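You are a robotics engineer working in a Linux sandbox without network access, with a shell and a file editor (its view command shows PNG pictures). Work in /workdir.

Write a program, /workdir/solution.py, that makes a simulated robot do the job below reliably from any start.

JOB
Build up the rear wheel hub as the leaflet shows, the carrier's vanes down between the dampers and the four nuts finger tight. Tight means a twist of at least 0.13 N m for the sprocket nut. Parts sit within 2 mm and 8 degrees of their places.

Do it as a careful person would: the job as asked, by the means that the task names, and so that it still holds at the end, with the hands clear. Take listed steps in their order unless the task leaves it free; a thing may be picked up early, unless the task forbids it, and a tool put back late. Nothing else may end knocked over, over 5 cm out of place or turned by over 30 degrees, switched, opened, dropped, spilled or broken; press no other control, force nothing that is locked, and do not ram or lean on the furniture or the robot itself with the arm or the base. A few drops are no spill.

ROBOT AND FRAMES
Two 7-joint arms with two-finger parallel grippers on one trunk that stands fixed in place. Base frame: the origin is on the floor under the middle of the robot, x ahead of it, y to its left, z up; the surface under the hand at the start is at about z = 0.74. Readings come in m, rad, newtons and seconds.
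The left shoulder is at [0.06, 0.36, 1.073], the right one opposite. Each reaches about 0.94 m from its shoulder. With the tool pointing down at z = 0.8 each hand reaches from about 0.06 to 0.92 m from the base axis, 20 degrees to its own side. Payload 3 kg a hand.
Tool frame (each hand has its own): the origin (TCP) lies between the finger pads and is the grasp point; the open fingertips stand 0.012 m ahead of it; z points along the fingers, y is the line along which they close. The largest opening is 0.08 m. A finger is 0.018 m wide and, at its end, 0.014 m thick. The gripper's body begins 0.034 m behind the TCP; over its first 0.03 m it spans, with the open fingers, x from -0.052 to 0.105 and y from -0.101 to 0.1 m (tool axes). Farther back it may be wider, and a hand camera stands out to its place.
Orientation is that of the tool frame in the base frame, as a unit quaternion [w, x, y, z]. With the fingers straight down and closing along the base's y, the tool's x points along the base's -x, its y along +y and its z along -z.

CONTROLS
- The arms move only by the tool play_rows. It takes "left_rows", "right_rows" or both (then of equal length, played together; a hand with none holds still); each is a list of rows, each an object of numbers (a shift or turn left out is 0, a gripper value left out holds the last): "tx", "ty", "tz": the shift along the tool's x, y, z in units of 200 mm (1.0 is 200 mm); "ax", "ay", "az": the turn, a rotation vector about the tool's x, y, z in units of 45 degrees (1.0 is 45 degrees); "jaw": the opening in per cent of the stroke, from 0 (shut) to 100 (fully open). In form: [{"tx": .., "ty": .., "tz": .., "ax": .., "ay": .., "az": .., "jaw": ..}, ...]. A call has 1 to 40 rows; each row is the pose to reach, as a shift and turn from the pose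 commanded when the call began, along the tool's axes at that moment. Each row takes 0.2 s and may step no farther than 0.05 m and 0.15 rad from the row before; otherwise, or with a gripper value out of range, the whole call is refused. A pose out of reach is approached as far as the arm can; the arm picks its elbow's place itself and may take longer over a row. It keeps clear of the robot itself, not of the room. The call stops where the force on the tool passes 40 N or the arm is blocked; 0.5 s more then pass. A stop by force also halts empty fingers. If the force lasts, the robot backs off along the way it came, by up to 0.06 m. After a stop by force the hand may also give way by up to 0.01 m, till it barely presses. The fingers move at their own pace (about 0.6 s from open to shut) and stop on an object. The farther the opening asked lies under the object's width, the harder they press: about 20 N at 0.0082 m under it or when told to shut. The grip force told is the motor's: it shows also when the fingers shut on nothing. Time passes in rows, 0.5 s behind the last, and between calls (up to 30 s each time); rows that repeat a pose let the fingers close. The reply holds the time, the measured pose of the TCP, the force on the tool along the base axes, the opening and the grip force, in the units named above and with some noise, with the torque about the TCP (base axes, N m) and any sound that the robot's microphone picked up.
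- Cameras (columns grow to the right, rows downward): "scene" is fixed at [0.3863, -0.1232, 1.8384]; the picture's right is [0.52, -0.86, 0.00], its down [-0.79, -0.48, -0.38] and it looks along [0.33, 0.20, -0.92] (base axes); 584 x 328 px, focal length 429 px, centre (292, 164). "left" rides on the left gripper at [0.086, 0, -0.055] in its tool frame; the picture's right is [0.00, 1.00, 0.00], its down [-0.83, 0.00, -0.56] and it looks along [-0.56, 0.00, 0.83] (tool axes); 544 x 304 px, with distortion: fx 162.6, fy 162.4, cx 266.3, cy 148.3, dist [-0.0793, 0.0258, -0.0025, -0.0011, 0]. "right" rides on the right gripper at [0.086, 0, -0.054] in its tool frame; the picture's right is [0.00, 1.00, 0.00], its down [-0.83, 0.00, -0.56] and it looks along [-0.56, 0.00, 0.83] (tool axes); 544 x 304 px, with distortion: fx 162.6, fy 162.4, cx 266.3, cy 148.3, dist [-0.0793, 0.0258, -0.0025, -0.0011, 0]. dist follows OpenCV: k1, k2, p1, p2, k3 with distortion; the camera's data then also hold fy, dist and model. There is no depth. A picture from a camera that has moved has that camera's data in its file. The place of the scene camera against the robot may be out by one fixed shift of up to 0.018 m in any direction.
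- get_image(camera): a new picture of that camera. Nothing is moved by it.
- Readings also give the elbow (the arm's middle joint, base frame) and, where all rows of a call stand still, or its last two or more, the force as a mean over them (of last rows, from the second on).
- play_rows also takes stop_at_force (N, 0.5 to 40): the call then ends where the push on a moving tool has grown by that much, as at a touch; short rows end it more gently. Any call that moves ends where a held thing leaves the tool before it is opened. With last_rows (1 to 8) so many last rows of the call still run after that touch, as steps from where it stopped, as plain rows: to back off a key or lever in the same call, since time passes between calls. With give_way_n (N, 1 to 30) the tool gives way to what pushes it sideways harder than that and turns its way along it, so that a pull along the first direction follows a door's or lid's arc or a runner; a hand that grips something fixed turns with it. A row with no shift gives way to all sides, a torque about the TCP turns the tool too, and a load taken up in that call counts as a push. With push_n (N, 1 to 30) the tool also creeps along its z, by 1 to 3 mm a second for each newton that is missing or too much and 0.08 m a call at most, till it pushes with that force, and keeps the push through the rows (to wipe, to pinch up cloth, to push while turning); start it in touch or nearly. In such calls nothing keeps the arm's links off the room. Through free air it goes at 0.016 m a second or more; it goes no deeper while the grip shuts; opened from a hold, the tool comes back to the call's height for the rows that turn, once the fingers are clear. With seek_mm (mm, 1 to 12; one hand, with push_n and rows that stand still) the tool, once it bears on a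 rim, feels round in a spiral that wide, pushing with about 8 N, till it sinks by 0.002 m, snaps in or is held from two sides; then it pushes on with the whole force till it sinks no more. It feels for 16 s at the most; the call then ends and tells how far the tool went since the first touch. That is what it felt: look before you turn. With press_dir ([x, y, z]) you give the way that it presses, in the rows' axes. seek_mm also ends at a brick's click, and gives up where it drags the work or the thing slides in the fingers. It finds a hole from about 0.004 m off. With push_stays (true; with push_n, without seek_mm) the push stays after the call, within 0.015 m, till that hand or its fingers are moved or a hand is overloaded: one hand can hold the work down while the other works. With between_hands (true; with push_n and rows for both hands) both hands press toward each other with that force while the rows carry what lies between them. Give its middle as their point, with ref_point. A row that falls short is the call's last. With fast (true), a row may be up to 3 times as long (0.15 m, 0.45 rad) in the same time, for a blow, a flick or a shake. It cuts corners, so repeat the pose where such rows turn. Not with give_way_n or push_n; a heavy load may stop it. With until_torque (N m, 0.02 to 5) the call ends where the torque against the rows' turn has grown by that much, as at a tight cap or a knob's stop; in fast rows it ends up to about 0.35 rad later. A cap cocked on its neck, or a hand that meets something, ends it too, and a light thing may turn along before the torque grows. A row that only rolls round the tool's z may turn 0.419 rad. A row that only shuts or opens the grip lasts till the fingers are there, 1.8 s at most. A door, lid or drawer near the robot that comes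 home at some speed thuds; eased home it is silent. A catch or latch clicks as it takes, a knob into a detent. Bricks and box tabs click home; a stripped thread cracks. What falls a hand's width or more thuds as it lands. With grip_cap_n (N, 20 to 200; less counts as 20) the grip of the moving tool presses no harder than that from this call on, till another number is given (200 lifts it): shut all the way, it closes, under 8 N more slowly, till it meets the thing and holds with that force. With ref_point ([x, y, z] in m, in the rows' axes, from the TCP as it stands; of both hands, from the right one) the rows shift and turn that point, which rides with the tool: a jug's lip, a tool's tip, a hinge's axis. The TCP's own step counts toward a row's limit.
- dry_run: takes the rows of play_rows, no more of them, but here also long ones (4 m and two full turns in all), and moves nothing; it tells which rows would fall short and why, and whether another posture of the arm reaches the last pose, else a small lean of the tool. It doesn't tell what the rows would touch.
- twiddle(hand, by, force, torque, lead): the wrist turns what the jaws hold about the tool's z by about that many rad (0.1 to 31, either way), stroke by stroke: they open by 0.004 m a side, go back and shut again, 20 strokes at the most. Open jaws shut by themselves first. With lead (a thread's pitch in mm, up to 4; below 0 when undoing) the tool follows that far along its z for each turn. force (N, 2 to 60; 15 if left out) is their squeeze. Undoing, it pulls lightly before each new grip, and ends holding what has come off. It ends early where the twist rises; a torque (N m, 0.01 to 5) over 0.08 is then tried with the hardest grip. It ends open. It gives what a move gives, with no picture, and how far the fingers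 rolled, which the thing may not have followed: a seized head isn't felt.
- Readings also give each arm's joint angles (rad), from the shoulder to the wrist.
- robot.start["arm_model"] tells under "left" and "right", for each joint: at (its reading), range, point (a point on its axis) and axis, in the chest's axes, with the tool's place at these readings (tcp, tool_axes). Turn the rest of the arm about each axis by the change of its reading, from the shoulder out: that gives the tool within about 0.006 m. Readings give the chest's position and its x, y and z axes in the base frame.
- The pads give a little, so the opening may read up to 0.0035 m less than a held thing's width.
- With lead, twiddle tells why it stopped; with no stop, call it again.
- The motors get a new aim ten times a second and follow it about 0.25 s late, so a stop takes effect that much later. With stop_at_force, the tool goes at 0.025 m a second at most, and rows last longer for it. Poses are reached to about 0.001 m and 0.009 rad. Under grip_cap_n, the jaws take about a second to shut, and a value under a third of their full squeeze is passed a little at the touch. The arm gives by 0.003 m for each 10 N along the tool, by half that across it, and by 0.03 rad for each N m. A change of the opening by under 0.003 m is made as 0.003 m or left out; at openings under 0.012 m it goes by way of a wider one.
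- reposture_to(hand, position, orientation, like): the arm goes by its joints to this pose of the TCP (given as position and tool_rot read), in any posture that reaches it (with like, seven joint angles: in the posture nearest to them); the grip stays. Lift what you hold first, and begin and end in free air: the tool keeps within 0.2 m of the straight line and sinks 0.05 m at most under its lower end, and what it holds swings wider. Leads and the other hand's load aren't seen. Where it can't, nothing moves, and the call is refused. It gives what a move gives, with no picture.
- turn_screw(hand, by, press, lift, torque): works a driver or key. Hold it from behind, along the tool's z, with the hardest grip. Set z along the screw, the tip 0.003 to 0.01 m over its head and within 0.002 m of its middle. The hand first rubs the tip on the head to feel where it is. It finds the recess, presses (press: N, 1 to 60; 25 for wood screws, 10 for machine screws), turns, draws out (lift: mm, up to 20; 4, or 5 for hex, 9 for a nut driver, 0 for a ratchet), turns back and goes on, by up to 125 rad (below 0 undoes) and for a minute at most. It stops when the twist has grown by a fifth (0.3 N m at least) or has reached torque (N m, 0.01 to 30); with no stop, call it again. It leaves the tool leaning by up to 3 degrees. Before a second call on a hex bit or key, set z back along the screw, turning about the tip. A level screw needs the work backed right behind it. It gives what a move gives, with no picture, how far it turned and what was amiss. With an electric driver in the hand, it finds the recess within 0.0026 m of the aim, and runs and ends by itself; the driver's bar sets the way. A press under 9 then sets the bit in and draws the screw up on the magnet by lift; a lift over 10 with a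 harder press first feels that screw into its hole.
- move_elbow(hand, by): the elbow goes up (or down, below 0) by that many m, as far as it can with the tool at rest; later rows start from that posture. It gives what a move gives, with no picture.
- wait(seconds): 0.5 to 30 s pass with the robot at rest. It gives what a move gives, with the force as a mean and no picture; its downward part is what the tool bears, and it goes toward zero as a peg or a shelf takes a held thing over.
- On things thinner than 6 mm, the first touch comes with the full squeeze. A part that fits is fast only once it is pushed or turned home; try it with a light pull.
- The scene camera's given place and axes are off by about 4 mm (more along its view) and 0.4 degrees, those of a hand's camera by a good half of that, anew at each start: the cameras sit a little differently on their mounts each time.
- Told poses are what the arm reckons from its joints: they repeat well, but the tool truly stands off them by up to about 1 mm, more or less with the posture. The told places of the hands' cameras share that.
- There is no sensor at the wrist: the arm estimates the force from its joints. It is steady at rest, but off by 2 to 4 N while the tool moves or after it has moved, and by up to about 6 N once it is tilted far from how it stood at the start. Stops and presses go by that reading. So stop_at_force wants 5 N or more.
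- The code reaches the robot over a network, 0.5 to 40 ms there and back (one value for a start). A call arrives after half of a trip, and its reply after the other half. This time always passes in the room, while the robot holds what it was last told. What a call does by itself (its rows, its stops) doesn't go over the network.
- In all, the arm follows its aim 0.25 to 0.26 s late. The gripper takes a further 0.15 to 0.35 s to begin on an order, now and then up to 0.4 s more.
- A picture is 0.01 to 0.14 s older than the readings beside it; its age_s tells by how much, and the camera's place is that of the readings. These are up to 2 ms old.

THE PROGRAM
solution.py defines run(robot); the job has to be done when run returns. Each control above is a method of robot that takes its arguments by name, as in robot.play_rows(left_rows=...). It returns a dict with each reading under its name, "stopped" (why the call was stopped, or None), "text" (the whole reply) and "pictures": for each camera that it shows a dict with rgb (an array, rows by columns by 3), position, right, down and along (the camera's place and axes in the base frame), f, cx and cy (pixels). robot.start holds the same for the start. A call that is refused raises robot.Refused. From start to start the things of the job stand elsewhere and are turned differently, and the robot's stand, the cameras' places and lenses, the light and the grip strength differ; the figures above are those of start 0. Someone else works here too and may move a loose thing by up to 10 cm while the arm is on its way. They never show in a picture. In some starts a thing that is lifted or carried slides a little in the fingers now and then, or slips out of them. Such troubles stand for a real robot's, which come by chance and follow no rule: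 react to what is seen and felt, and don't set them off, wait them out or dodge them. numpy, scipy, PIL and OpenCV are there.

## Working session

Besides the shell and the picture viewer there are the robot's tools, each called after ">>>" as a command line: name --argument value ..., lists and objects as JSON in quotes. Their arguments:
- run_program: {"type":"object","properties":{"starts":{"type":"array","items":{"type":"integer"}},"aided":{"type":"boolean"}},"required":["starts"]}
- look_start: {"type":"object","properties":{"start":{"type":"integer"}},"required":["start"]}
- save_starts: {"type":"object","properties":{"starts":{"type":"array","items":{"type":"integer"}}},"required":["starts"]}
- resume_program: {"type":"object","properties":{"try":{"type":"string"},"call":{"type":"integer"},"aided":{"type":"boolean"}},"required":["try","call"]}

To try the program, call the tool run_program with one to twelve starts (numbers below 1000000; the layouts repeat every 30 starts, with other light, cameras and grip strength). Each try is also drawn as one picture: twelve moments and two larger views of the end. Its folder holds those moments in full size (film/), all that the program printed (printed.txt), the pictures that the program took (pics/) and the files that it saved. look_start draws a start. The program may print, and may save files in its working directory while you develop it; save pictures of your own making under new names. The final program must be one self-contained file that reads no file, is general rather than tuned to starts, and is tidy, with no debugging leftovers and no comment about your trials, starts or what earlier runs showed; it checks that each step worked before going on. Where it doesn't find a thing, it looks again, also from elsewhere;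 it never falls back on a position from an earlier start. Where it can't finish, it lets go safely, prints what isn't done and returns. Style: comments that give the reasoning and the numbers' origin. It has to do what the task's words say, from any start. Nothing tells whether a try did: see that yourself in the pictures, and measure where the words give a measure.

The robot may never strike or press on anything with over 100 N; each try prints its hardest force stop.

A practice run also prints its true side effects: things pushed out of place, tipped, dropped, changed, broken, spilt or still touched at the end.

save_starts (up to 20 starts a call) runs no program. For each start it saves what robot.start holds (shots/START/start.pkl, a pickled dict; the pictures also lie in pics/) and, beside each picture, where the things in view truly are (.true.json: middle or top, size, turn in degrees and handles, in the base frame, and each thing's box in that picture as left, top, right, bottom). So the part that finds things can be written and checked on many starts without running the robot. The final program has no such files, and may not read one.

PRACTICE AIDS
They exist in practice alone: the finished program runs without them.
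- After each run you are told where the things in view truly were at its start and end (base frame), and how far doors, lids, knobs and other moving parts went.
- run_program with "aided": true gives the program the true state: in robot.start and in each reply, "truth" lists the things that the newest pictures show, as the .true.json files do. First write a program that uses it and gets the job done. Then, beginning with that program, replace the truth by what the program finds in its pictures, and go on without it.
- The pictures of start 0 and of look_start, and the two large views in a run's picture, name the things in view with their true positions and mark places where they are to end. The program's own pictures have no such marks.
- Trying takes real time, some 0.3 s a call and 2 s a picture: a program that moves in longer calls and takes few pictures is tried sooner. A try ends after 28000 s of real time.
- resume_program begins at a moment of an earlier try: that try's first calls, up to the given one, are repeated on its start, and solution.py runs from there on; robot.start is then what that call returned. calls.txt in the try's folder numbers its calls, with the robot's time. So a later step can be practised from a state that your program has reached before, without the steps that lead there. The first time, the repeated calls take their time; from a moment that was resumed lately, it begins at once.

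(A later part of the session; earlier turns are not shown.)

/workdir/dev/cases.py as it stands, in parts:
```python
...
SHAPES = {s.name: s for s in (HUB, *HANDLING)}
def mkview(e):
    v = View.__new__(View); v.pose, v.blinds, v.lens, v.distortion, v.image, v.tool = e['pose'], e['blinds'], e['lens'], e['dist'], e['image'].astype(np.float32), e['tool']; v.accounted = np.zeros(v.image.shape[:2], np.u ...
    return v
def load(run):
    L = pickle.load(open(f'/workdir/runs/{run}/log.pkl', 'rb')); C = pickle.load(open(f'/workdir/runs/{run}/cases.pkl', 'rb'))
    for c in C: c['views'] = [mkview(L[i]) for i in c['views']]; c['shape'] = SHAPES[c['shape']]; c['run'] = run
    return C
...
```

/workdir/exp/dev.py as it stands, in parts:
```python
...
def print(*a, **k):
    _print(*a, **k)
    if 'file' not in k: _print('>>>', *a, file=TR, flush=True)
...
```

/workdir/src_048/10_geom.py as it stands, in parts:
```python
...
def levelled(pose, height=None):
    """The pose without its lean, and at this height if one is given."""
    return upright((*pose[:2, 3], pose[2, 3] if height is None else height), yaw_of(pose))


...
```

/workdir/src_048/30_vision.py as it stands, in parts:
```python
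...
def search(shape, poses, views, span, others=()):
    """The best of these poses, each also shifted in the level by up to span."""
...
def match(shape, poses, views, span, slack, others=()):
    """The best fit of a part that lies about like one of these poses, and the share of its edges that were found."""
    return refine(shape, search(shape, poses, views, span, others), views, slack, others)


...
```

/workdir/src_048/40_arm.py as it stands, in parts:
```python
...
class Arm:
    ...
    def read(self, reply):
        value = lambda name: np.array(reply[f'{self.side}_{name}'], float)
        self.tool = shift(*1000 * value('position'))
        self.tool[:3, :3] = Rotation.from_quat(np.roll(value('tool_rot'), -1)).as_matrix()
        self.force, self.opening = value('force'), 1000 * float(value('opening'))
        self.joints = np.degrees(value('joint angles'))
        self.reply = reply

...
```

```bash
cd /workdir/dev; python wash.py nut 027 037 049 | awk '{print $1,$5,$7,$0}' | sed 's/ 0[0-9][0-9]_start[0-9]* z1.*hubz/ hubz/' | sort -k2 -n | awk '{printf "%s%s  ", $2, (/MISS/?"*MISS*":"")} END{print ""}'; python - <<'E'
import re,glob
for kind in ('washer','nut','collar','bearing','damper'):
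    n=0;two=[]
    for d in sorted(glob.glob('/workdir/runs/0[2-4][0-9]_start*')):
        if d.split('/')[-1][:3] not in ('026','027','037','049'): continue
        for blk in open(d+'/trace.txt').read().split('== fit ')[1:]:
            if not blk.startswith(kind) or 'sight' not in blk: continue
            b=blk.split('sight',1)[1].split('lower ->')[0]
            g=[l for l in b.split('\n') if 'stop_at_force' in l]
            n+=1
            if len(g)>1: two.append([float(re.search(r'err \[([^\]]*)\]',l).group(1).split()[2]) for l in g])
    print(kind,n,two)
E
cd ..; grep -n -B14 -A22 '>>> Trying again to bring' runs/049_start78/trace.txt | cut -c1-190 | head -90
```

```text
13.9  14.3  14.4  14.4  14.5  14.5  14.6  14.7  14.7  14.7  14.7  14.8  14.8  14.8  14.8  14.8  14.9  14.9  14.9  15.0  15.0  15.0  15.0  15.0  15.0  15.0  15.1  15.1  15.1  15.1  15.1  15.1  15.1  15.2  15.2*MISS*  15.3  15.3  15.3  15.3  15.3  15.4  15.4  15.4  15.4  15.4  15.4  15.4  15.5  15.5  15.5  15.5  15.5*MISS*  15.6  15.6  15.6  15.6  15.6  15.6*MISS*  15.7  15.7  15.8  15.8  15.9  15.9  16.1  16.1*MISS*  16.2  16.2  16.2*MISS*  
washer 89 [[7.9, 1.1], [8.6, 8.4], [8.7, 8.7], [8.5, -0.4], [8.4, 1.7], [9.4, 8.8], [9.2, 8.3], [8.6, 6.1], [10.1, 10.3], [8.2, 0.2], [8.4, 7.6], [10.1, 0.3], [7.8, 0.7], [7.4, 0.8]]
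nut 85 [[4.5, 4.5], [3.0, 3.0], [5.2, 5.2], [4.2, 3.9], [4.6, 4.6], [4.4, 0.3]]
collar 20 [[5.0, 0.8], [3.7, 0.5], [5.2, 4.9]]
bearing 25 []
damper 222 [[17.1, 16.9], [17.0, 16.9], [17.9, 17.8], [16.9, 16.9], [17.5, 17.2], [17.4, 17.3], [17.1, 17.0], [17.2, 17.1], [16.9, 16.7], [16.9, 16.6], [16.2, 16.1], [18.2, 18.0], [17.0, 17.0], [18.7, 18.6], [18.1, 18.1], [17.2, 17.2], [16.8, 17.1], [16.3, 16.6], [16.9, 17.3]]
10- look 3 calibrate call 9
11-   fit#1 hub fit_mount [1] [839.41 -35.48 807.65] yaw 0.01 lean [-0.25 -0.12] q 0.75
12-   fit#2 hub fit_mount [2] [842.22 -35.98 807.74] yaw -0.15 lean [-0.1   0.22] q 0.69
13-   fit#3 hub fit_mount [3] [844.05 -33.41 807.83] yaw -0.38 lean [-0.36 -0.31] q 0.78
14-   fit#4 hub calibrate [1, 2, 3] [841.05 -33.02 807.34] yaw -0.05 lean [-0.25 -0.11] q 0.75
15-   fit#5 hub calibrate [1, 2, 3] [840.93 -33.06 807.42] yaw 46.07 lean [-0.14 -0.05] q 0.60
16-  r c10 t24.1 n16 [795.1 -32.4 837.2] y0.0 err [ 0.1  0.6 -0.1] F [-1.   1.3  1.4] op 14.4/0   
17-  r c11 t28.3 n22 [796.  -32.7 807.2] y0.1 err [ 1.   0.3 11.9] F [-0.3  1.8  3.8] op 14.3/0 {'stop_at_force': 7} stopped in row 18 (right hand): the force on the tool changed by as much 
18-  r c12 t29.8 n7 [796.  -32.8 807.2] y0.1 err [ 1.   0.2 11.9] F [-0.1  1.7  3. ] op 14.3/0 {'stop_at_force': 7} stopped in row 5 (right hand): the force on the tool changed by as much as
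19-   lower -> 11.86
20-  r c13 t30.7 n2 [795.9 -32.8 807.3] y0.3 err [-0.6 -0.   0.4] F [3.1 3.2 0.9] op 14.3/0   
21-  r c14 t31.7 n1 [795.9 -32.8 807.3] y0.0 err [-0.6 -0.   0.4] F [4.2 3.4 2.5] op 7.0/42   
22-  r c15 t40.2 n40 [702.  -37.  808.4] y-0.3 err [ 4.1 -2.6  1.5] F [14.   1.6  1.7] op 7.2/43   
23-  r c16 t48.9 n40 [605.5 -38.4 810.4] y-0.5 err [ 6.7 -2.4  3.5] F [-1.3 -0.5  1. ] op 7.0/43  stopped in row 40 (right hand): the force on the tool passed its limit at 40 N (the readings
24:>>> Trying again to bring the hub within reach: stopped in row 40 (right hand): the force on the tool passed its limit at 40 N (the readings are from after the stop); the commanded pose i
25-  r c17 t50.0 n1 [606.9 -38.3 811.2] y-0.5 err [1.2 0.1 1.4] F [3.7 1.3 3. ] op 17.1/0   ['stops so far: 1, the hardest at 40 N']
26-  r c18 t51.4 n4 [605.  -38.2 902.7] y-0.5 err [-0.7  0.2  0.7] F [-0.1  1.   0.6] op 17.1/0   ['stops so far: 1, the hardest at 40 N']
27-  r c19 t53.7 n9 [786.  -56.7 902.2] y22.8 err [ 0.3 -0.5  0.2] F [-1.1  0.9  2.1] op 80.0/0   ['stops so far: 1, the hardest at 40 N']
28- look 4 check_hub call 20
29-   fit#6 hub see_hub [4] [846.49 -35.17 806.97] yaw 4.00 lean [0.1  0.22] q 0.08
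30-  r c21 t55.9 n6 [782.3 -48.9 901.6] y-0.1 err [-0.2  0.7 -0.4] F [-2.1  0.4  1.3] op 80.0/0   ['stops so far: 1, the hardest at 40 N']
31- look 5 look_from call 22
32-  r c23 t64.6 n5 [798.4 -90.9 902.3] y-0.1 err [ 0.3 -0.2  0.3] F [-1.5 -1.1  1.9] op 80.0/0   ['stops so far: 1, the hardest at 40 N']
33- look 6 look_from call 24
34-  r c25 t75.4 n17 [ 599.8 -480.1  949.6] y-0.0 err [-0.2 -0.1 -0.4] F [-0.8  0.4  3.2] op 80.0/0   ['stops so far: 1, the hardest at 40 N']
35-  l c26 t79.4 n17 [798.1  90.9 902.1] y-0.0 err [-0.   0.2  0.1] F [ 0.3  0.4 -1.3] op 80.0/0   ['stops so far: 1, the hardest at 40 N']
36- look 7 look_from call 27
37-  l c28 t91.2 n17 [599.6 479.5 950.6] y-0.0 err [-0.4 -0.5  0.6] F [ 1.   0.8 -0.9] op 80.0/0   ['stops so far: 1, the hardest at 40 N']
38-  r c29 t94.9 n16 [650.  -89.6 902.7] y-0.0 err [0.  0.4 0.7] F [-1.1  0.6  2.4] op 80.0/0   ['stops so far: 1, the hardest at 40 N']
39- look 8 look_from call 30
40-   fit#22 hub find [8] [652.71 -38.87 807.86] yaw -0.46 lean [0.   0.05] q 0.77
41-  r c31 t99.1 n7 [652.6 -38.8 902.4] y28.5 err [-0.1  0.1  0.4] F [-1.4 -0.2  1.9] op 80.0/0   ['stops so far: 1, the hardest at 40 N']
42- look 9 check_hub call 32
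43-   fit#23 hub see_hub [9] [652.51 -38.84 807.68] yaw -0.59 lean [0.11 0.21] q 0.76
44-  r c33 t102.3 n11 [582.1 -77.1 901.7] y-31.6 err [-0.1 -0.1 -0.3] F [-0.1 -0.1  1.5] op 80.0/0   ['stops so far: 1, the hardest at 40 N']
45- look 10 calibrate call 34
46-  r c35 t105.1 n11 [582.2 -77.1 902.5] y28.4 err [ 0.  -0.1  0.5] F [-0.9 -0.2  1.1] op 80.0/0   ['stops so far: 1, the hardest at 40 N']
--
48-  r c37 t107.8 n11 [582.3 -77.1 902.3] y88.4 err [ 0.1 -0.1  0.3] F [-0.5 -0.5  2.5] op 80.0/0   ['stops so far: 1, the hardest at 40 N']
49- look 12 calibrate call 38
50-   fit#24 hub fit_mount [10] [652.89 -38.78 807.28] yaw -0.53 lean [-0.1  -0.19] q 0.73
51-   fit#25 hub fit_mount [11] [652.72 -39.27 807.48] yaw -1.03 lean [-0.08  0.12] q 0.73
52-   fit#26 hub fit_mount [12] [653.   -39.14 807.34] yaw -0.51 lean [-0.1  -0.37] q 0.78
53-   fit#27 hub calibrate [10, 11, 12] [653.03 -39.04 808.39] yaw -0.63 lean [-0.08 -0.15] q 0.73
54-   fit#28 hub calibrate [10, 11, 12] [652.97 -39.11 808.33] yaw 44.57 lean [-0.02 -0.13] q 0.58
55-  r c39 t116.0 n16 [607.3 -38.4 838.2] y-0.7 err [ 0.3  0.1 -0.2] F [-0.8  1.2  1.8] op 14.3/0   ['stops so far: 1, the hardest at 40 N']
56-  r c40 t120.3 n22 [608.  -38.2 807.2] y-0.6 err [ 1.   0.3 10.8] F [-2.   0.6  2.3] op 14.3/0 {'stop_at_force': 7} stopped in row 19 (right hand): the force on the tool changed by as muc
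57-  r c41 t121.5 n6 [608.  -38.4 807.2] y-0.6 err [ 1.   0.1 10.8] F [-1.3  0.4  2.3] op 14.3/0 {'stop_at_force': 7} stopped in row 3 (right hand): the force on the tool changed by as much 
58-   lower -> 10.81
59-  r c42 t122.5 n2 [607.5 -38.6 807.8] y-0.4 err [-0.9 -0.2  0.8] F [1.6 1.5 1. ] op 14.1/0   ['stops so far: 1, the hardest at 40 N']
60-  r c43 t123.6 n1 [607.4 -38.3 807.9] y-0.5 err [-1.   0.1  0.9] F [ 0.5 -2.   3.4] op 7.0/44   ['stops so far: 1, the hardest at 40 N']
61-  r c44 t125.5 n14 [600.1 -38.7 807.9] y-0.3 err [ 6.7 -0.5  0.9] F [ 1.2 -0.6  4.4] op 7.0/42  stopped in row 7 (right hand): the force on the tool passed its limit at 40 N (the readings
62:>>> Trying again to bring the hub within reach: stopped in row 7 (right hand): the force on the tool passed its limit at 40 N (the readings are from after the stop); the commanded pose is
63-  r c45 t126.6 n1 [600.6 -38.8 808.2] y-0.5 err [-0.1 -0.1  2. ] F [2.7 0.1 3.3] op 17.1/0   ['stops so far: 2, the hardest at 40 N']
64-  r c46 t128.0 n4 [599.4 -39.4 904.1] y-0.3 err [-1.3 -0.7  2.1] F [-0.6  1.6  1.7] op 17.1/0   ['stops so far: 2, the hardest at 40 N']
65-  r c47 t130.1 n8 [653.  -38.9 901.6] y28.4 err [-0.   0.1 -0.4] F [-0.5  0.2  2.3] op 80.0/0   ['stops so far: 2, the hardest at 40 N']
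66- look 13 check_hub call 48
67-   fit#29 hub see_hub [13] [645.59 -39.18 808.56] yaw -0.55 lean [0.18 0.22] q 0.79
68-  r c49 t134.5 n17 [ 599.9 -480.1  950.3] y-0.0 err [-0.1 -0.1  0.3] F [-0.9  0.4  0.7] op 80.0/0   ['stops so far: 2, the hardest at 40 N']
69-  l c50 t139.1 n20 [645.2 -38.9 901.1] y55.5 err [-0.4  0.3 -0.9] F [-0.1  2.2  0.8] op 80.0/0   ['stops so far: 2, the hardest at 40 N']
70- look 14 calibrate call 51
71-  l c52 t142.6 n15 [646.1 -38.8 902.5] y-34.0 err [0.5 0.4 0.5] F [-1.6  0.4 -0.9] op 80.0/0   ['stops so far: 2, the hardest at 40 N']
72- look 15 calibrate call 53
73-  l c54 t146.2 n15 [645.3 -38.8 902.1] y-124.5 err [-0.3  0.4  0.1] F [-0.1  0.5 -1.2] op 80.0/0   ['stops so far: 2, the hardest at 40 N']
74- look 16 calibrate call 55
75-  l c56 t149.8 n15 [645.6 -39.2 901.9] y146.0 err [ 0.  -0.  -0.1] F [ 0.2  0.9 -1.2] op 80.0/0   ['stops so far: 2, the hardest at 40 N']
76- look 17 calibrate call 57
77-   fit#30 hub fit_mount [14] [648.37 -40.7  802.28] yaw -0.69 lean [-0.05  0.58] q 0.74
78-   fit#31 hub fit_mount [15] [643.52 -42.48 802.94] yaw -0.72 lean [0.23 0.1 ] q 0.70
79-   fit#32 hub fit_mount [16] [641.89 -37.6  802.45] yaw -0.34 lean [-0.24 -0.22] q 0.76
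80-   fit#33 hub fit_mount [17] [646.68 -35.82 802.33] yaw -0.58 lean [-0.3   0.11] q 0.74
81-   fit#34 hub calibrate [14, 15, 16, 17] [645.14 -39.19 803.83] yaw -0.49 lean [-0.05  0.1 ] q 0.73
82-   fit#35 hub calibrate [14, 15, 16, 17] [645.16 -39.2  803.87] yaw 43.87 lean [0.04 0.13] q 0.57
83-  l c58 t160.4 n21 [598.7  -7.4 902.3] y-49.8 err [ 0.3 -0.1  0.3] F [ 0.5  0.3 -0.8] op 0.0/33   ['stops so far: 2, the hardest at 40 N']
84-  l c59 t161.9 n5 [594.4  -4.7 878.8] y-34.6 err [ 0.5 -0.5 -0. ] F [-0.8  0.9 -0.7] op 0.0/33   ['stops so far: 2, the hardest at 40 N']
```

```bash
cd /workdir; for d in runs/049_start* runs/037_start*; do echo "== $(basename $d)"; head -30 $d/trace.txt | grep -E 'op [67]\.[0-9]/' | cut -c1-110; done
```

```text
== 049_start74
  r c14 t32.2 n1 [784.1 -39.8 807.6] y-1.0 err [-0.5  0.   0.8] F [-0.6 -2.1  0.5] op 7.2/22   
  r c15 t40.7 n40 [692.4 -42.7 811.9] y-1.4 err [ 6.7 -1.7  5.1] F [19.3 -2.   1.9] op 7.2/22   
  r c16 t49.3 n40 [596.3 -42.6 815.6] y-1.5 err [10.1 -0.4  8.8] F [26.  -2.3  9.9] op 7.1/22   
  r c17 t50.6 n4 [596.4 -42.6 815.5] y-1.6 err [ 3.2 -0.4  8.7] F [ 4.9 -6.  14.4] op 7.1/22   
== 049_start75
  r c14 t32.2 n1 [791.9 -84.3 806.7] y0.1 err [-0.5 -0.2 -0.5] F [3.7 1.  0.6] op 7.2/24   
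  r c15 t40.8 n40 [699.3 -87.  811.5] y-0.2 err [ 6.2 -2.9  4.3] F [19.5 -0.2  4.5] op 7.2/25   
  r c16 t49.3 n40 [603.5 -86.7 814.8] y-0.4 err [10.2 -2.5  7.6] F [27.9 -0.2 10.4] op 7.1/26   
  r c17 t51.2 n7 [595.9 -86.7 814.9] y-0.3 err [ 3.  -2.5  7.7] F [ 9.6 -3.8 15.1] op 7.1/25   
== 049_start76
  r c14 t33.0 n1 [787.7 -71.3 807.1] y-7.5 err [-0.2 -0.3  0.6] F [-1.2  1.5 -0.3] op 7.0/41   
  r c15 t41.6 n40 [694.1 -72.8 809.1] y-7.6 err [ 5.5 -2.   2.6] F [18.5  0.4 -0.2] op 7.0/41   
  r c16 t50.2 n40 [597.  -71.9 811.4] y-7.5 err [ 8.2 -1.3  4.9] F [22.   1.4  2.7] op 7.0/41   
  r c17 t51.7 n5 [595.3 -71.8 811.5] y-7.7 err [ 2.  -1.2  5. ] F [ 6.3 -1.6  7. ] op 7.0/41   
== 049_start77
  r c14 t33.1 n1 [784.9 -16.3 806.3] y-4.4 err [-0.6 -0.1  0. ] F [ 3.5 -0.1  0.9] op 7.2/28   
  r c15 t41.6 n40 [690.9 -19.6 808.6] y-4.4 err [ 4.7 -2.4  2.3] F [15.8 -3.   0.5] op 7.2/27   
  r c16 t50.2 n40 [592.6 -20.3 811.4] y-4.6 err [ 6.2 -2.1  5.1] F [18.9 -3.   6.4] op 7.0/28   
  r c17 t51.5 n4 [592.6 -20.3 811.4] y-4.4 err [-0.8 -2.2  5.1] F [ 1.2 -6.1  9.8] op 7.0/28   
== 049_start78
  r c14 t31.7 n1 [795.9 -32.8 807.3] y0.0 err [-0.6 -0.   0.4] F [4.2 3.4 2.5] op 7.0/42   
  r c15 t40.2 n40 [702.  -37.  808.4] y-0.3 err [ 4.1 -2.6  1.5] F [14.   1.6  1.7] op 7.2/43   
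  r c16 t48.9 n40 [605.5 -38.4 810.4] y-0.5 err [ 6.7 -2.4  3.5] F [-1.3 -0.5  1. ] op 7.0/43  stopped in row 
== 049_start79
  l c15 t37.9 n1 [784.6  19.8 806.7] y-0.0 err [-0.3  0.3 -0.8] F [ 7.  -2.6  0.3] op 7.1/39   
  l c16 t46.5 n40 [691.7  22.9 809. ] y0.3 err [6.  3.5 1.5] F [21.4 -0.6 -2.2] op 7.1/39   
  l c17 t55.0 n40 [594.   22.4 811.6] y0.4 err [8.  3.  4.1] F [23.2 -1.6  4.4] op 7.1/39   
  l c18 t56.3 n4 [594.   22.4 811.6] y0.3 err [1.  3.  4.1] F [3.9 2.2 8. ] op 7.1/40   
== 037_start61
  l c15 t37.5 n1 [793.6   9.6 805.3] y1.6 err [-0.3  0.1 -1. ] F [ 6.5 -0.8  0.3] op 7.1/28   
  l c16 t46.1 n40 [700.4  12.  808.6] y1.6 err [5.2 2.3 2.3] F [19.7  2.6  1.9] op 7.1/28   
  l c17 t54.6 n40 [602.3  11.3 811.3] y1.9 err [6.3 1.5 5. ] F [21.8  4.7  7.3] op 7.1/28   
  l c18 t56.7 n8 [595.   11.6 811.5] y1.8 err [1.9 1.7 5.2] F [ 7.4  7.6 12.5] op 7.1/28   
== 037_start62
  l c15 t37.6 n1 [784.1  20.2 808.6] y4.3 err [-0.2 -0.2  0.1] F [ 0.9 -0.9 -1. ] op 7.0/34   
  l c16 t46.1 n40 [691.4  23.2 810. ] y4.5 err [6.  2.4 1.5] F [18.1  2.  -1.3] op 7.0/35   
  l c17 t54.7 n40 [594.4  23.2 812.2] y4.6 err [8.3 2.1 3.7] F [20.8  2.   1.8] op 7.0/35   
  l c18 t56.0 n4 [594.4  23.2 812.2] y4.7 err [1.3 2.1 3.7] F [3.1 6.5 4.9] op 7.0/35   
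== 037_start67
  r c14 t31.4 n1 [797.  -60.1 806.6] y4.5 err [-0.3  0.  -0.9] F [3.  1.  0.2] op 7.2/23   
  r c15 t39.9 n40 [703.6 -63.9 810.3] y4.2 err [ 5.5 -2.7  2.8] F [19.2 -0.9  1.6] op 7.2/23   
  r c16 t48.5 n40 [606.4 -64.5 814. ] y4.1 err [ 7.9 -2.2  6.5] F [22.1 -1.1  9.4] op 7.0/23   
  r c17 t50.8 n9 [594.5 -64.8 814.3] y4.1 err [ 1.4 -2.4  6.8] F [ 4.6 -6.  13. ] op 7.0/23   
== 037_start69
  r c14 t32.0 n1 [ 784.5 -112.7  806.8] y-0.4 err [-0.3 -0.1 -0.7] F [ 3.2  3.9 -0.2] op 7.2/39   
  r c15 t40.6 n40 [ 690.7 -112.7  808.9] y-0.8 err [ 5.  -2.6  1.4] F [18.5 -0.4  2. ] op 7.2/39   
  r c16 t49.1 n40 [ 591.2 -109.2  810.7] y-0.6 err [ 5.1 -1.7  3.2] F [16.6  0.4  3. ] op 7.2/39   
  r c17 t50.4 n4 [ 591.3 -109.1  810.7] y-0.6 err [-1.7 -1.4  3.2] F [-3.  -0.6  7.4] op 7.2/39   
== 037_start70
  r c14 t30.2 n1 [784.3 -34.7 806.7] y6.3 err [-0.2 -0.1 -0.7] F [4.9 2.3 0.6] op 7.0/41   
  r c15 t38.7 n40 [691.3 -37.7 807.6] y5.6 err [ 5.8 -3.2  0.2] F [17.4 -0.2 -1.2] op 7.0/41   
  r c16 t45.1 n40 [622.5 -37.1 809. ] y5.5 err [36.4 -2.6  1.6] F [-2.5  0.7  0.3] op 7.0/41  stopped in row 3
== 037_start71
  r c14 t30.1 n1 [784.8 -48.2 807.4] y1.8 err [-0.3 -0.2 -0.8] F [3.2 0.5 0.7] op 7.2/22   
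  r c15 t38.6 n40 [691.  -50.6 810.6] y1.5 err [ 5.2 -3.3  2.4] F [13.7 -1.  -0.2] op 7.2/22   
  r c16 t47.1 n40 [593.3 -49.9 814. ] y1.3 err [ 7.3 -3.3  5.8] F [21.5 -0.8  6.9] op 7.2/22   
  r c17 t48.5 n4 [593.3 -49.8 814. ] y1.5 err [ 0.3 -3.1  5.8] F [-0.9 -7.1 13.8] op 7.2/22   
== 037_start72
  r c13 t31.1 n1 [783.8 -57.7 806.2] y4.7 err [0.4 0.3 1.2] F [ 1.2 -0.8  2.7] op 7.2/37   
  r c14 t39.7 n40 [692.3 -62.  807.3] y4.4 err [ 7.7 -3.   2.3] F [19.1 -1.9  1.8] op 7.2/37   
  r c15 t48.3 n40 [593.7 -62.8 809.1] y4.4 err [ 8.3 -2.7  4.1] F [20.1 -1.6  5.8] op 7.2/36   
  r c16 t49.6 n4 [593.8 -62.8 809. ] y4.4 err [ 1.4 -2.8  4. ] F [ 0.2 -6.9 10.9] op 7.2/37   
== 037_start73
  r c14 t30.4 n1 [784.7 -91.8 807.4] y-2.2 err [-0.2  0.1 -0.8] F [ 1.6  2.2 -1. ] op 7.0/35   
  r c15 t38.9 n40 [691.  -92.4 809.2] y-2.3 err [ 5.4 -1.7  1. ] F [14.6 -1.4 -1.7] op 7.0/35   
  r c16 t47.4 n40 [592.2 -91.1 811.4] y-2.5 err [ 6.4 -1.6  3.2] F [18.1 -2.8  2.4] op 7.0/35   
  r c17 t48.7 n4 [592.2 -91.1 811.4] y-2.4 err [-0.6 -1.5  3.2] F [-1.8 -4.4  5.6] op 7.0/35   
```

```bash
cd /workdir; grep -B16 '>>> Trying' runs/049_start74/trace.txt | grep -v '^--' | cut -c1-150; echo; grep -B13 '>>> Trying again to fit a bearing' runs/049_start78/trace.txt | cut -c1-150
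```

```text
  l c484 t851.7 n8 [702.3 -45.5 857. ] y-29.7 err [ 0.3 -0.3 12.7] F [ 1.5 -0.2  0.9] op 12.4/0 {'stop_at_force': 7} stopped in row 4 (left hand): the
   lower -> 12.70
   feel -> 0.70
== fit nut [ 0. 54. 37.] call 484 real 906 loose hub0 bea0 dam0 car0 spr0 was0 nut3 col1
  l c485 t852.7 n2 [702.3 -44.4 901.9] y-29.7 err [-0.   1.1 -0.7] F [ 1.4  1.9 -0.4] op 12.4/0   
  l c486 t856.6 n17 [804.9 274.1 800.7] y-0.8 err [ 0.8 -0.1 -2.4] F [1.3 1.5 0.9] op 79.8/0   
 look 86 take call 487
   fit#391 nut examine [86] [763.95 274.9  756.44] yaw -0.47 lean [-0.02 -0.01] q 0.95
   fit#392 nut examine [86] [764.93 274.79 754.11] yaw -0.49 lean [ 0.02 -0.01] q 0.92
  l c488 t858.4 n4 [764.  275.1 785.4] y-0.2 err [0.1 0.2 0.5] F [ 0.6 -0.3  0.2] op 32.8/0   
 look 87 take call 489
   fit#393 nut examine [86, 87] [763.88 275.2  756.62] yaw -1.05 lean [0.02 0.02] q 0.92
   fit#394 nut examine [86, 87] [764.24 275.2  756.05] yaw -1.00 lean [0.02 0.02] q 0.90
  l c490 t861.1 n10 [763.5 274.3 760.3] y-1.3 err [-0.4 -0.9  0.2] F [ 1.3  1.2 -0.8] op 32.8/0 {'stop_at_force': 7}  
   lower -> 0.18
  l c491 t862.2 n1 [763.6 274.6 760.4] y-1.1 err [-0.1 -0.3  0.2] F [ 0.5  0.6 -0.3] op 0.0/17   
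>>> Trying again to fit a nut: the grip on the nut is 0.0 wide
  l c682 t1150.5 n3 [592.9 -40.4 868.7] y-29.8 err [-0.4  0.3  0.4] F [ 0.5 -0.7 -0.2] op 24.8/0   
  l c683 t1152.2 n4 [592.9 -40.4 868.7] y-29.8 err [-0.4  0.3  0.4] F [ 0.6 -0.5 -0.1] op 12.8/0   
  l c684 t1154.7 n14 [593.1 -40.9 856.6] y-29.9 err [-0.2 -0.2 12.3] F [ 1.4  0.8 -0.1] op 12.8/0 {'stop_at_force': 7} stopped in row 10 (left hand): 
  l c685 t1155.9 n8 [593.1 -41.  856.6] y-29.9 err [-0.2 -0.3 12.3] F [0.8 0.1 0.5] op 12.8/0 {'stop_at_force': 7} stopped in row 4 (left hand): the f
   lower -> 12.30
   feel -> 0.30
== fit nut [ -0. -54.  37.] call 685 real 1241 loose hub0 bea0 dam0 car0 spr0 was0 nut1 col1
  l c686 t1156.9 n2 [593.9 -40.4 902.2] y-29.9 err [ 0.8  0.6 -0.4] F [ 2.5  0.6 -0.7] op 12.8/0   
  l c687 t1160.9 n17 [783.2 241.1 804. ] y-61.0 err [-0.   0.9 -1.1] F [0.5 1.1 0.7] op 80.0/0   
 look 98 take call 688
   fit#412 nut examine [98] [756.56 265.66 755.68] yaw -0.43 lean [0. 0.] q 0.20
   fit#413 nut examine [98] [756.05 262.16 751.62] yaw -17.28 lean [-0. -0.] q 0.10
  l c689 t1162.8 n4 [783.2 241.  903.2] y-61.0 err [-0.  -0.   0.6] F [ 0.5 -0.9  0.2] op 80.0/0   
  l c690 t1165.5 n11 [744.7 275.3 902.8] y-0.2 err [0.8 0.1 0.2] F [ 0.7 -1.1 -0.9] op 80.0/0   
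 look 99 look_from call 691
   fit#414 nut find [99] [779.47 360.35 754.76] yaw -30.16 lean [-0.01 -0.01] q 0.72
>>> Trying again to fit a nut: the nut is not where it was
  l c693 t1168.1 n2 [744.7 275.3 902.8] y-0.3 err [0.3 0.  0.1] F [ 0.5 -1.1 -0.9] op 80.0/0   
  l c694 t1171.4 n14 [648.2 -44.  901.9] y-34.3 err [ 0.9 -0.6 -0.7] F [ 2.4  1.  -0.7] op 80.0/0   
 look 100 check_hub call 695
   fit#421 sprocket see_hub [100] [647.35 -43.67 830.36] yaw 87.60 lean [-0.02  0.26] q 0.76
== fit nut [ -0. -54.  37.] call 695 real 1253 loose hub0 bea0 dam0 car0 spr0 was0 nut1 col1
  l c696 t1176.5 n21 [813.8 380.3 803.4] y29.9 err [-0.4  0.   0.1] F [ 0.5  1.7 -1.2] op 80.0/0   
 look 101 take call 697
   fit#422 nut examine [101] [779.29 359.75 755.99] yaw -30.28 lean [-0.02  0.01] q 0.95
   fit#423 nut examine [101] [780.12 360.15 753.77] yaw -30.27 lean [0.01 0.02] q 0.90
  l c698 t1178.2 n4 [779.5 359.9 784.8] y29.9 err [0.2 0.2 0.3] F [2.3 2.3 0.8] op 32.9/0   
 look 102 take call 699
   fit#424 nut examine [101, 102] [778.97 359.94 756.45] yaw -30.39 lean [-0.03  0.01] q 0.91
   fit#425 nut examine [101, 102] [779.32 360.11 755.8 ] yaw -30.58 lean [-0.04  0.02] q 0.90
  l c700 t1180.9 n10 [779.6 359.4 767. ] y29.4 err [ 0.6 -0.5  7. ] F [ 1.7 -1.  -0.5] op 32.9/0 {'stop_at_force': 7} stopped in row 9 (left hand): th
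  l c701 t1182.1 n4 [779.5 359.5 767. ] y29.4 err [ 0.5 -0.4  7. ] F [ 1.2 -0.3 -0.8] op 32.9/0 {'stop_at_force': 7} stopped in row 4 (left hand): the
   lower -> 7.05
>>> Trying again to fit a nut: the fingers met something by the nut
  l c703 t1185.0 n6 [778.8 359.1 902.5] y29.4 err [-0.7 -0.4 -0.1] F [ 0.8  0.9 -2. ] op 43.0/0   
  l c704 t1189.0 n17 [647.3 -43.3 900.9] y-34.7 err [-0.1  0.5 -1.7] F [ 0.7  0.8 -1.1] op 79.9/0   
 look 103 check_hub call 705
   fit#426 sprocket see_hub [103] [647.2  -43.71 830.39] yaw 87.77 lean [-0.06  0.24] q 0.77
== fit nut [ -0. -54.  37.] call 705 real 1265 loose hub0 bea0 dam0 car0 spr0 was0 nut1 col1
  l c706 t1193.8 n20 [813.6 339.5 804. ] y-30.5 err [ 0.1 -0.2 -1. ] F [ 0.8  0.3 -0.8] op 79.9/0   
 look 104 take call 707
   fit#427 nut examine [104] [778.82 360.56 756.14] yaw -29.78 lean [0.   0.01] q 0.93
   fit#428 nut examine [104] [779.66 359.92 753.49] yaw -29.68 lean [0.02 0.  ] q 0.87
  l c708 t1196.0 n4 [778.6 360.1 784.2] y-29.8 err [-0.2 -0.5 -0.4] F [ 0.4  2.8 -0.8] op 33.1/0   
 look 105 take call 709
   fit#429 nut examine [104, 105] [778.8  360.66 756.33] yaw -29.61 lean [-0.01  0.02] q 0.96
   fit#430 nut examine [104, 105] [779.02 360.52 755.93] yaw -29.66 lean [-0.01  0.02] q 0.96
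  l c710 t1198.6 n10 [778.6 360.3 766.7] y-29.7 err [-0.2 -0.4  6.9] F [ 0.8  2.6 -1.4] op 33.1/0 {'stop_at_force': 7} stopped in row 9 (left hand): t
  l c711 t1199.8 n4 [778.9 360.8 766.8] y-29.2 err [0.1 0.1 7. ] F [ 0.5  2.7 -2.1] op 33.2/0 {'stop_at_force': 7} stopped in row 3 (left hand): the f
   lower -> 6.97
>>> Trying again to fit a nut: the fingers met something by the nut

   fit#255 washer find [25] [ 822.08 -206.23  755.53] yaw -0.00 lean [0.   0.03] q 0.50
== fit bearing [0. 0. 7.] call 86 real 324 loose hub0 bea1 dam8 car1 spr1 was5 nut4 col1
  r c87 t269.7 n10 [ 676.2 -327.   805.6] y29.7 err [0.4 0.4 0.3] F [-0.2  0.3  1.2] op 80.0/0   ['stops so far: 2, the hardest at 40 N']
 look 26 take call 88
   fit#279 bearing examine [26] [ 640.81 -347.32  758.34] yaw -0.01 lean [0.   0.03] q 1.00
   fit#280 bearing examine [26] [ 641.14 -347.15  757.43] yaw -0.01 lean [-0.09 -0.03] q 1.00
  r c89 t271.2 n4 [ 641.3 -346.7  789.2] y30.1 err [0.5 0.6 2.9] F [0.2 1.2 7.2] op 48.1/0   ['stops so far: 2, the hardest at 40 N']
 look 27 take call 90
   fit#281 bearing examine [26, 27] [ 640.72 -347.43  758.75] yaw -0.01 lean [0.06 0.05] q 1.00
   fit#282 bearing examine [26, 27] [ 640.85 -347.37  758.51] yaw -0.01 lean [0.02 0.03] q 1.00
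  r c91 t272.4 n10 [ 641.2 -347.   789.5] y30.1 err [ 0.5  0.4 27.8] F [-2.2  0.2  4.1] op 48.1/0 {'stop_at_force': 7} stopped in row 2 (right hand): 
  r c92 t273.6 n10 [ 641.  -347.4  789.7] y30.1 err [ 0.3  0.  28. ] F [-1.6  0.7  4.2] op 48.0/0 {'stop_at_force': 7} stopped in row 3 (right hand): 
   lower -> 27.95
>>> Trying again to fit a bearing: the fingers met something by the bearing
```

```bash
cd /workdir/dev; cat > wash2.py <<'E'
import re, glob, pickle, numpy as np, sys
for kind in 'washer nut collar damper bearing carrier sprocket'.split():
  R=[]
  for d in sorted(glob.glob('/workdir/runs/0[2-9][0-9]_start*')):
    if d.split('/')[-1][:3] not in sys.argv[1:]: continue
    try: S=pickle.load(open(d+'/states.pkl','rb'))
    except Exception: continue
    for blk in open(d+'/trace.txt').read().split('== fit ')[1:]:
        if not blk.startswith(kind) or 'sight' not in blk: continue
        call=int(re.search(r'call (\d+)',blk).group(1))
        side=re.search(r'\n  ([lr]) c[^\n]*\n look \d+ sight',blk).group(1); table=S[call]['arms'][side=='r'][1]
        ex=re.findall(r'%s examine \[(\d+, \d+)\] \[([^\]]*)\].* q ([\d.]+)'%kind,blk)
        if not ex: continue
        p=max(ex,key=lambda t:float(t[2]))
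        b=blk.split('sight',1)[1].split('lower ->')[0]
        R.append((float(p[1].split()[2])-table, b.count('stop_at_force')>1))
  R=np.array(R)
  if len(R): print(kind,len(R),'z %.2f +- %.2f'%(np.median(R[:,0]),R[abs(R[:,0]-np.median(R[:,0]))<3,0].std()),'touched %d:'%R[:,1].sum(),np.sort(R[R[:,1]>0,0]).round(1))
E
python wash2.py 026 027 037 049
```

```text
washer 89 z 15.31 +- 0.43 touched 14: [15.2 15.3 15.4 15.4 15.6 15.6 15.6 15.6 15.8 15.9 15.9 16.1 16.2 16.9]
nut 85 z 15.19 +- 0.46 touched 6: [15.2 15.4 15.5 15.6 16.1 16.2]
collar 20 z 18.19 +- 0.50 touched 3: [14.6 18.2 18.8]
damper 222 z 28.55 +- 0.38 touched 19: [28.3 28.4 28.6 28.6 28.7 28.8 28.8 28.8 28.8 28.9 28.9 28.9 29.  29.
 29.  29.  29.1 29.1 29.2]
bearing 25 z 17.60 +- 0.24 touched 0: []
carrier 23 z 27.71 +- 0.14 touched 0: []
sprocket 24 z 29.90 +- 0.16 touched 0: []
```

```bash
cd /workdir/dev; cat > zprior.py <<'E'
from cases import *
import glob
res={}
for d in sorted(glob.glob('/workdir/runs/049_start*'))+['/workdir/runs/037_start70','/workdir/runs/037_start72']:
    L=pickle.load(open(d+'/log.pkl','rb')); F=pickle.load(open(d+'/fits.pkl','rb')); S=pickle.load(open(d+'/states.pkl','rb'))
    arms=list(S.values())[-1]['arms']; seen={}
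    for f in F:
        if 'examine' in f['who'] and len(f['views'])==2:
            k=tuple(f['views'])
            if k not in seen or f['q']>seen[k]['q']: seen[k]=f
    for k,f in seen.items():
        shape=SHAPES[f['shape']]
        if shape.large or f['q']<0.55: continue
        views=[mkview(L[i]) for i in k]; table=arms[L[k[0]]['side']=='right'][1]
        top={'washer':14.7,'nut':14.7}.get(shape.name,shape.tops[0])
        if abs(f['pose'][2,3]-table-top)>3: continue
        row=[f['pose'][2,3]-table,f['q']]
        for s in (0.3,0.2):
            T,q=match(shape,[levelled(f['pose'],table+top)],views,3,(5,5,s,0.3,0.3,5)); row+=[T[2,3]-table,q]
        res.setdefault(shape.name,[]).append(row)
for n,R in res.items():
    R=np.array(R); print(n,len(R),'mean',R.mean(0).round(2),'std',R.std(0).round(2),'max',R.max(0).round(2),'min',R.min(0).round(2))
E
time python zprior.py
```

```text
bearing 9 mean [17.69  0.98 17.82  0.97 17.88  0.97] std [0.3  0.02 0.18 0.03 0.12 0.04] max [18.23  1.   18.13  1.   18.09  1.  ] min [17.24  0.92 17.49  0.88 17.65  0.88]
damper 68 mean [28.44  0.99 28.29  0.99 28.19  0.99] std [0.38 0.03 0.22 0.03 0.14 0.03] max [29.45  1.   28.88  1.   28.51  1.  ] min [27.62  0.82 27.82  0.82 27.89  0.82]
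washer 29 mean [15.54  0.82 14.92  0.81 14.81  0.81] std [0.49 0.06 0.13 0.08 0.06 0.08] max [16.87  0.92 15.15  0.91 14.9   0.91] min [14.57  0.68 14.64  0.58 14.67  0.59]
nut 28 mean [15.41  0.95 15.05  0.94 14.89  0.94] std [0.45 0.03 0.17 0.03 0.09 0.03] max [16.25  1.   15.38  0.99 15.05  0.99] min [14.55  0.9  14.69  0.88 14.7   0.88]
collar 7 mean [18.25  0.88 18.13  0.88 18.07  0.87] std [0.46 0.05 0.15 0.05 0.08 0.04] max [19.08  0.95 18.37  0.92 18.19  0.93] min [17.75  0.79 17.91  0.78 17.95  0.78]
real	0m15.097s
user	0m14.068s
sys	0m0.888s
```

```bash
cd /workdir; d=runs/049_start77; n=$(grep -n 'the nut is not in its seat' $d/trace.txt | head -1 | cut -d: -f1); sed -n "$n,\$p" $d/trace.txt | grep -E '>>>|rough plan|tumbled|lower ->' | cut -c1-150 | head -24; sed -n '500,512p' $d/calls.txt | cut -c1-150; grep -n 'look 9[01] sight' runs/049_start75/trace.txt; sed -n '380,384p' runs/049_start75/calls.txt | cut -c1-120
```

```text
>>> Trying again to fit a nut: the nut is not in its seat
   fit#417 nut tumbled 88 [696. -27. 839.] -> [694.6 -29.5 838.3] lean 3 q 0.73
   fit#429 nut tumbled 88 [696. -27. 845.] -> [694.5 -29.4 838.2] lean 2 q 0.72
   fit#441 nut tumbled 88 [696. -27. 851.] -> [693.9 -31.3 851.5] lean 79 q 0.22
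   rough plan cost 8.0 left [695. -30. 850.] yaw -26 lean 0 width 17.2 wide 33
   lower -> 0.05
>>> Trying again to fit a nut: stopped in row 5 (left hand): the held thing left the tool; the commanded pose is now the measured one
   fit#452 nut tumbled 92 [700.  19. 833.] -> [700.2  15.9 838.8] lean 3 q 0.61
   fit#463 nut tumbled 92 [646.  61. 827.] -> [639.6  59.1 832.5] lean 87 q 0.24
   fit#468 nut tumbled 92 [646.  11. 821.] -> [650.6   5.8 826.7] lean 27 q 0.17
   fit#469 nut tumbled 92 [656. -19. 821.] -> [651.  -13.7 818.7] lean 0 q 0.00
   fit#480 nut tumbled 92 [726.  -5. 806.] -> [7.216e+02 7.000e-01 8.032e+02] lean 74 q 0.34
   fit#491 nut tumbled 92 [698.  13. 830.] -> [697.9  16.  835.7] lean 7 q 0.35
   fit#495 nut tumbled 92 [644.   5. 815.] -> [646.4   7.9 817.6] lean 0 q 0.00
   fit#506 nut tumbled 92 [646.  63. 827.] -> [640.   58.1 827.9] lean 89 q 0.24
   fit#517 nut tumbled 92 [766.  99. 752.] -> [773.1 101.  745.7] lean 82 q 0.36
   fit#528 nut tumbled 92 [654.  11. 827.] -> [658.3  12.1 832.5] lean 33 q 0.26
   fit#540 nut tumbled 96 [700.  16. 839.] -> [700.2  16.2 838.8] lean 2 q 0.64
   rough plan cost 5.2 left [700.  16. 851.] yaw 49 lean 0 width 17.1 wide 33
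   lower -> -0.16
>>> Trying again to fit a nut: stopped in row 8 (left hand): the force on the tool passed its limit at 51 N (the readings are from after the stop); th
>>> Trying again to fit a nut: stopped in row 2 (left hand): the force on the tool passed its limit at 42 N (the readings are from after the stop); th
>>> Trying again to fit a nut: stopped in row 18 (left hand): the force on the tool passed its limit at 42 N (the readings are from after the stop); t
>>> Trying again to fit a nut: stopped in row 18 (left hand): the force on the tool passed its limit at 40 N (the readings are from after the stop); t
500 856.6 s play_rows
501 858.2 s play_rows
502 860.4 s play_rows
503 861.6 s play_rows
504 863.1 s play_rows
505 864.5 s play_rows
506 866.4 s play_rows
507 867.7 s play_rows
508 868.7 s play_rows
509 869.8 s play_rows
510 870.5 s play_rows
511 875.1 s play_rows
512 879.2 s play_rows
658: look 90 sight call 394
666: look 91 sight call 399
380 788.2 s play_rows
381 790.7 s play_rows
382 791.9 s play_rows
383 793.9 s play_rows
384 797.6 s play_rows
```

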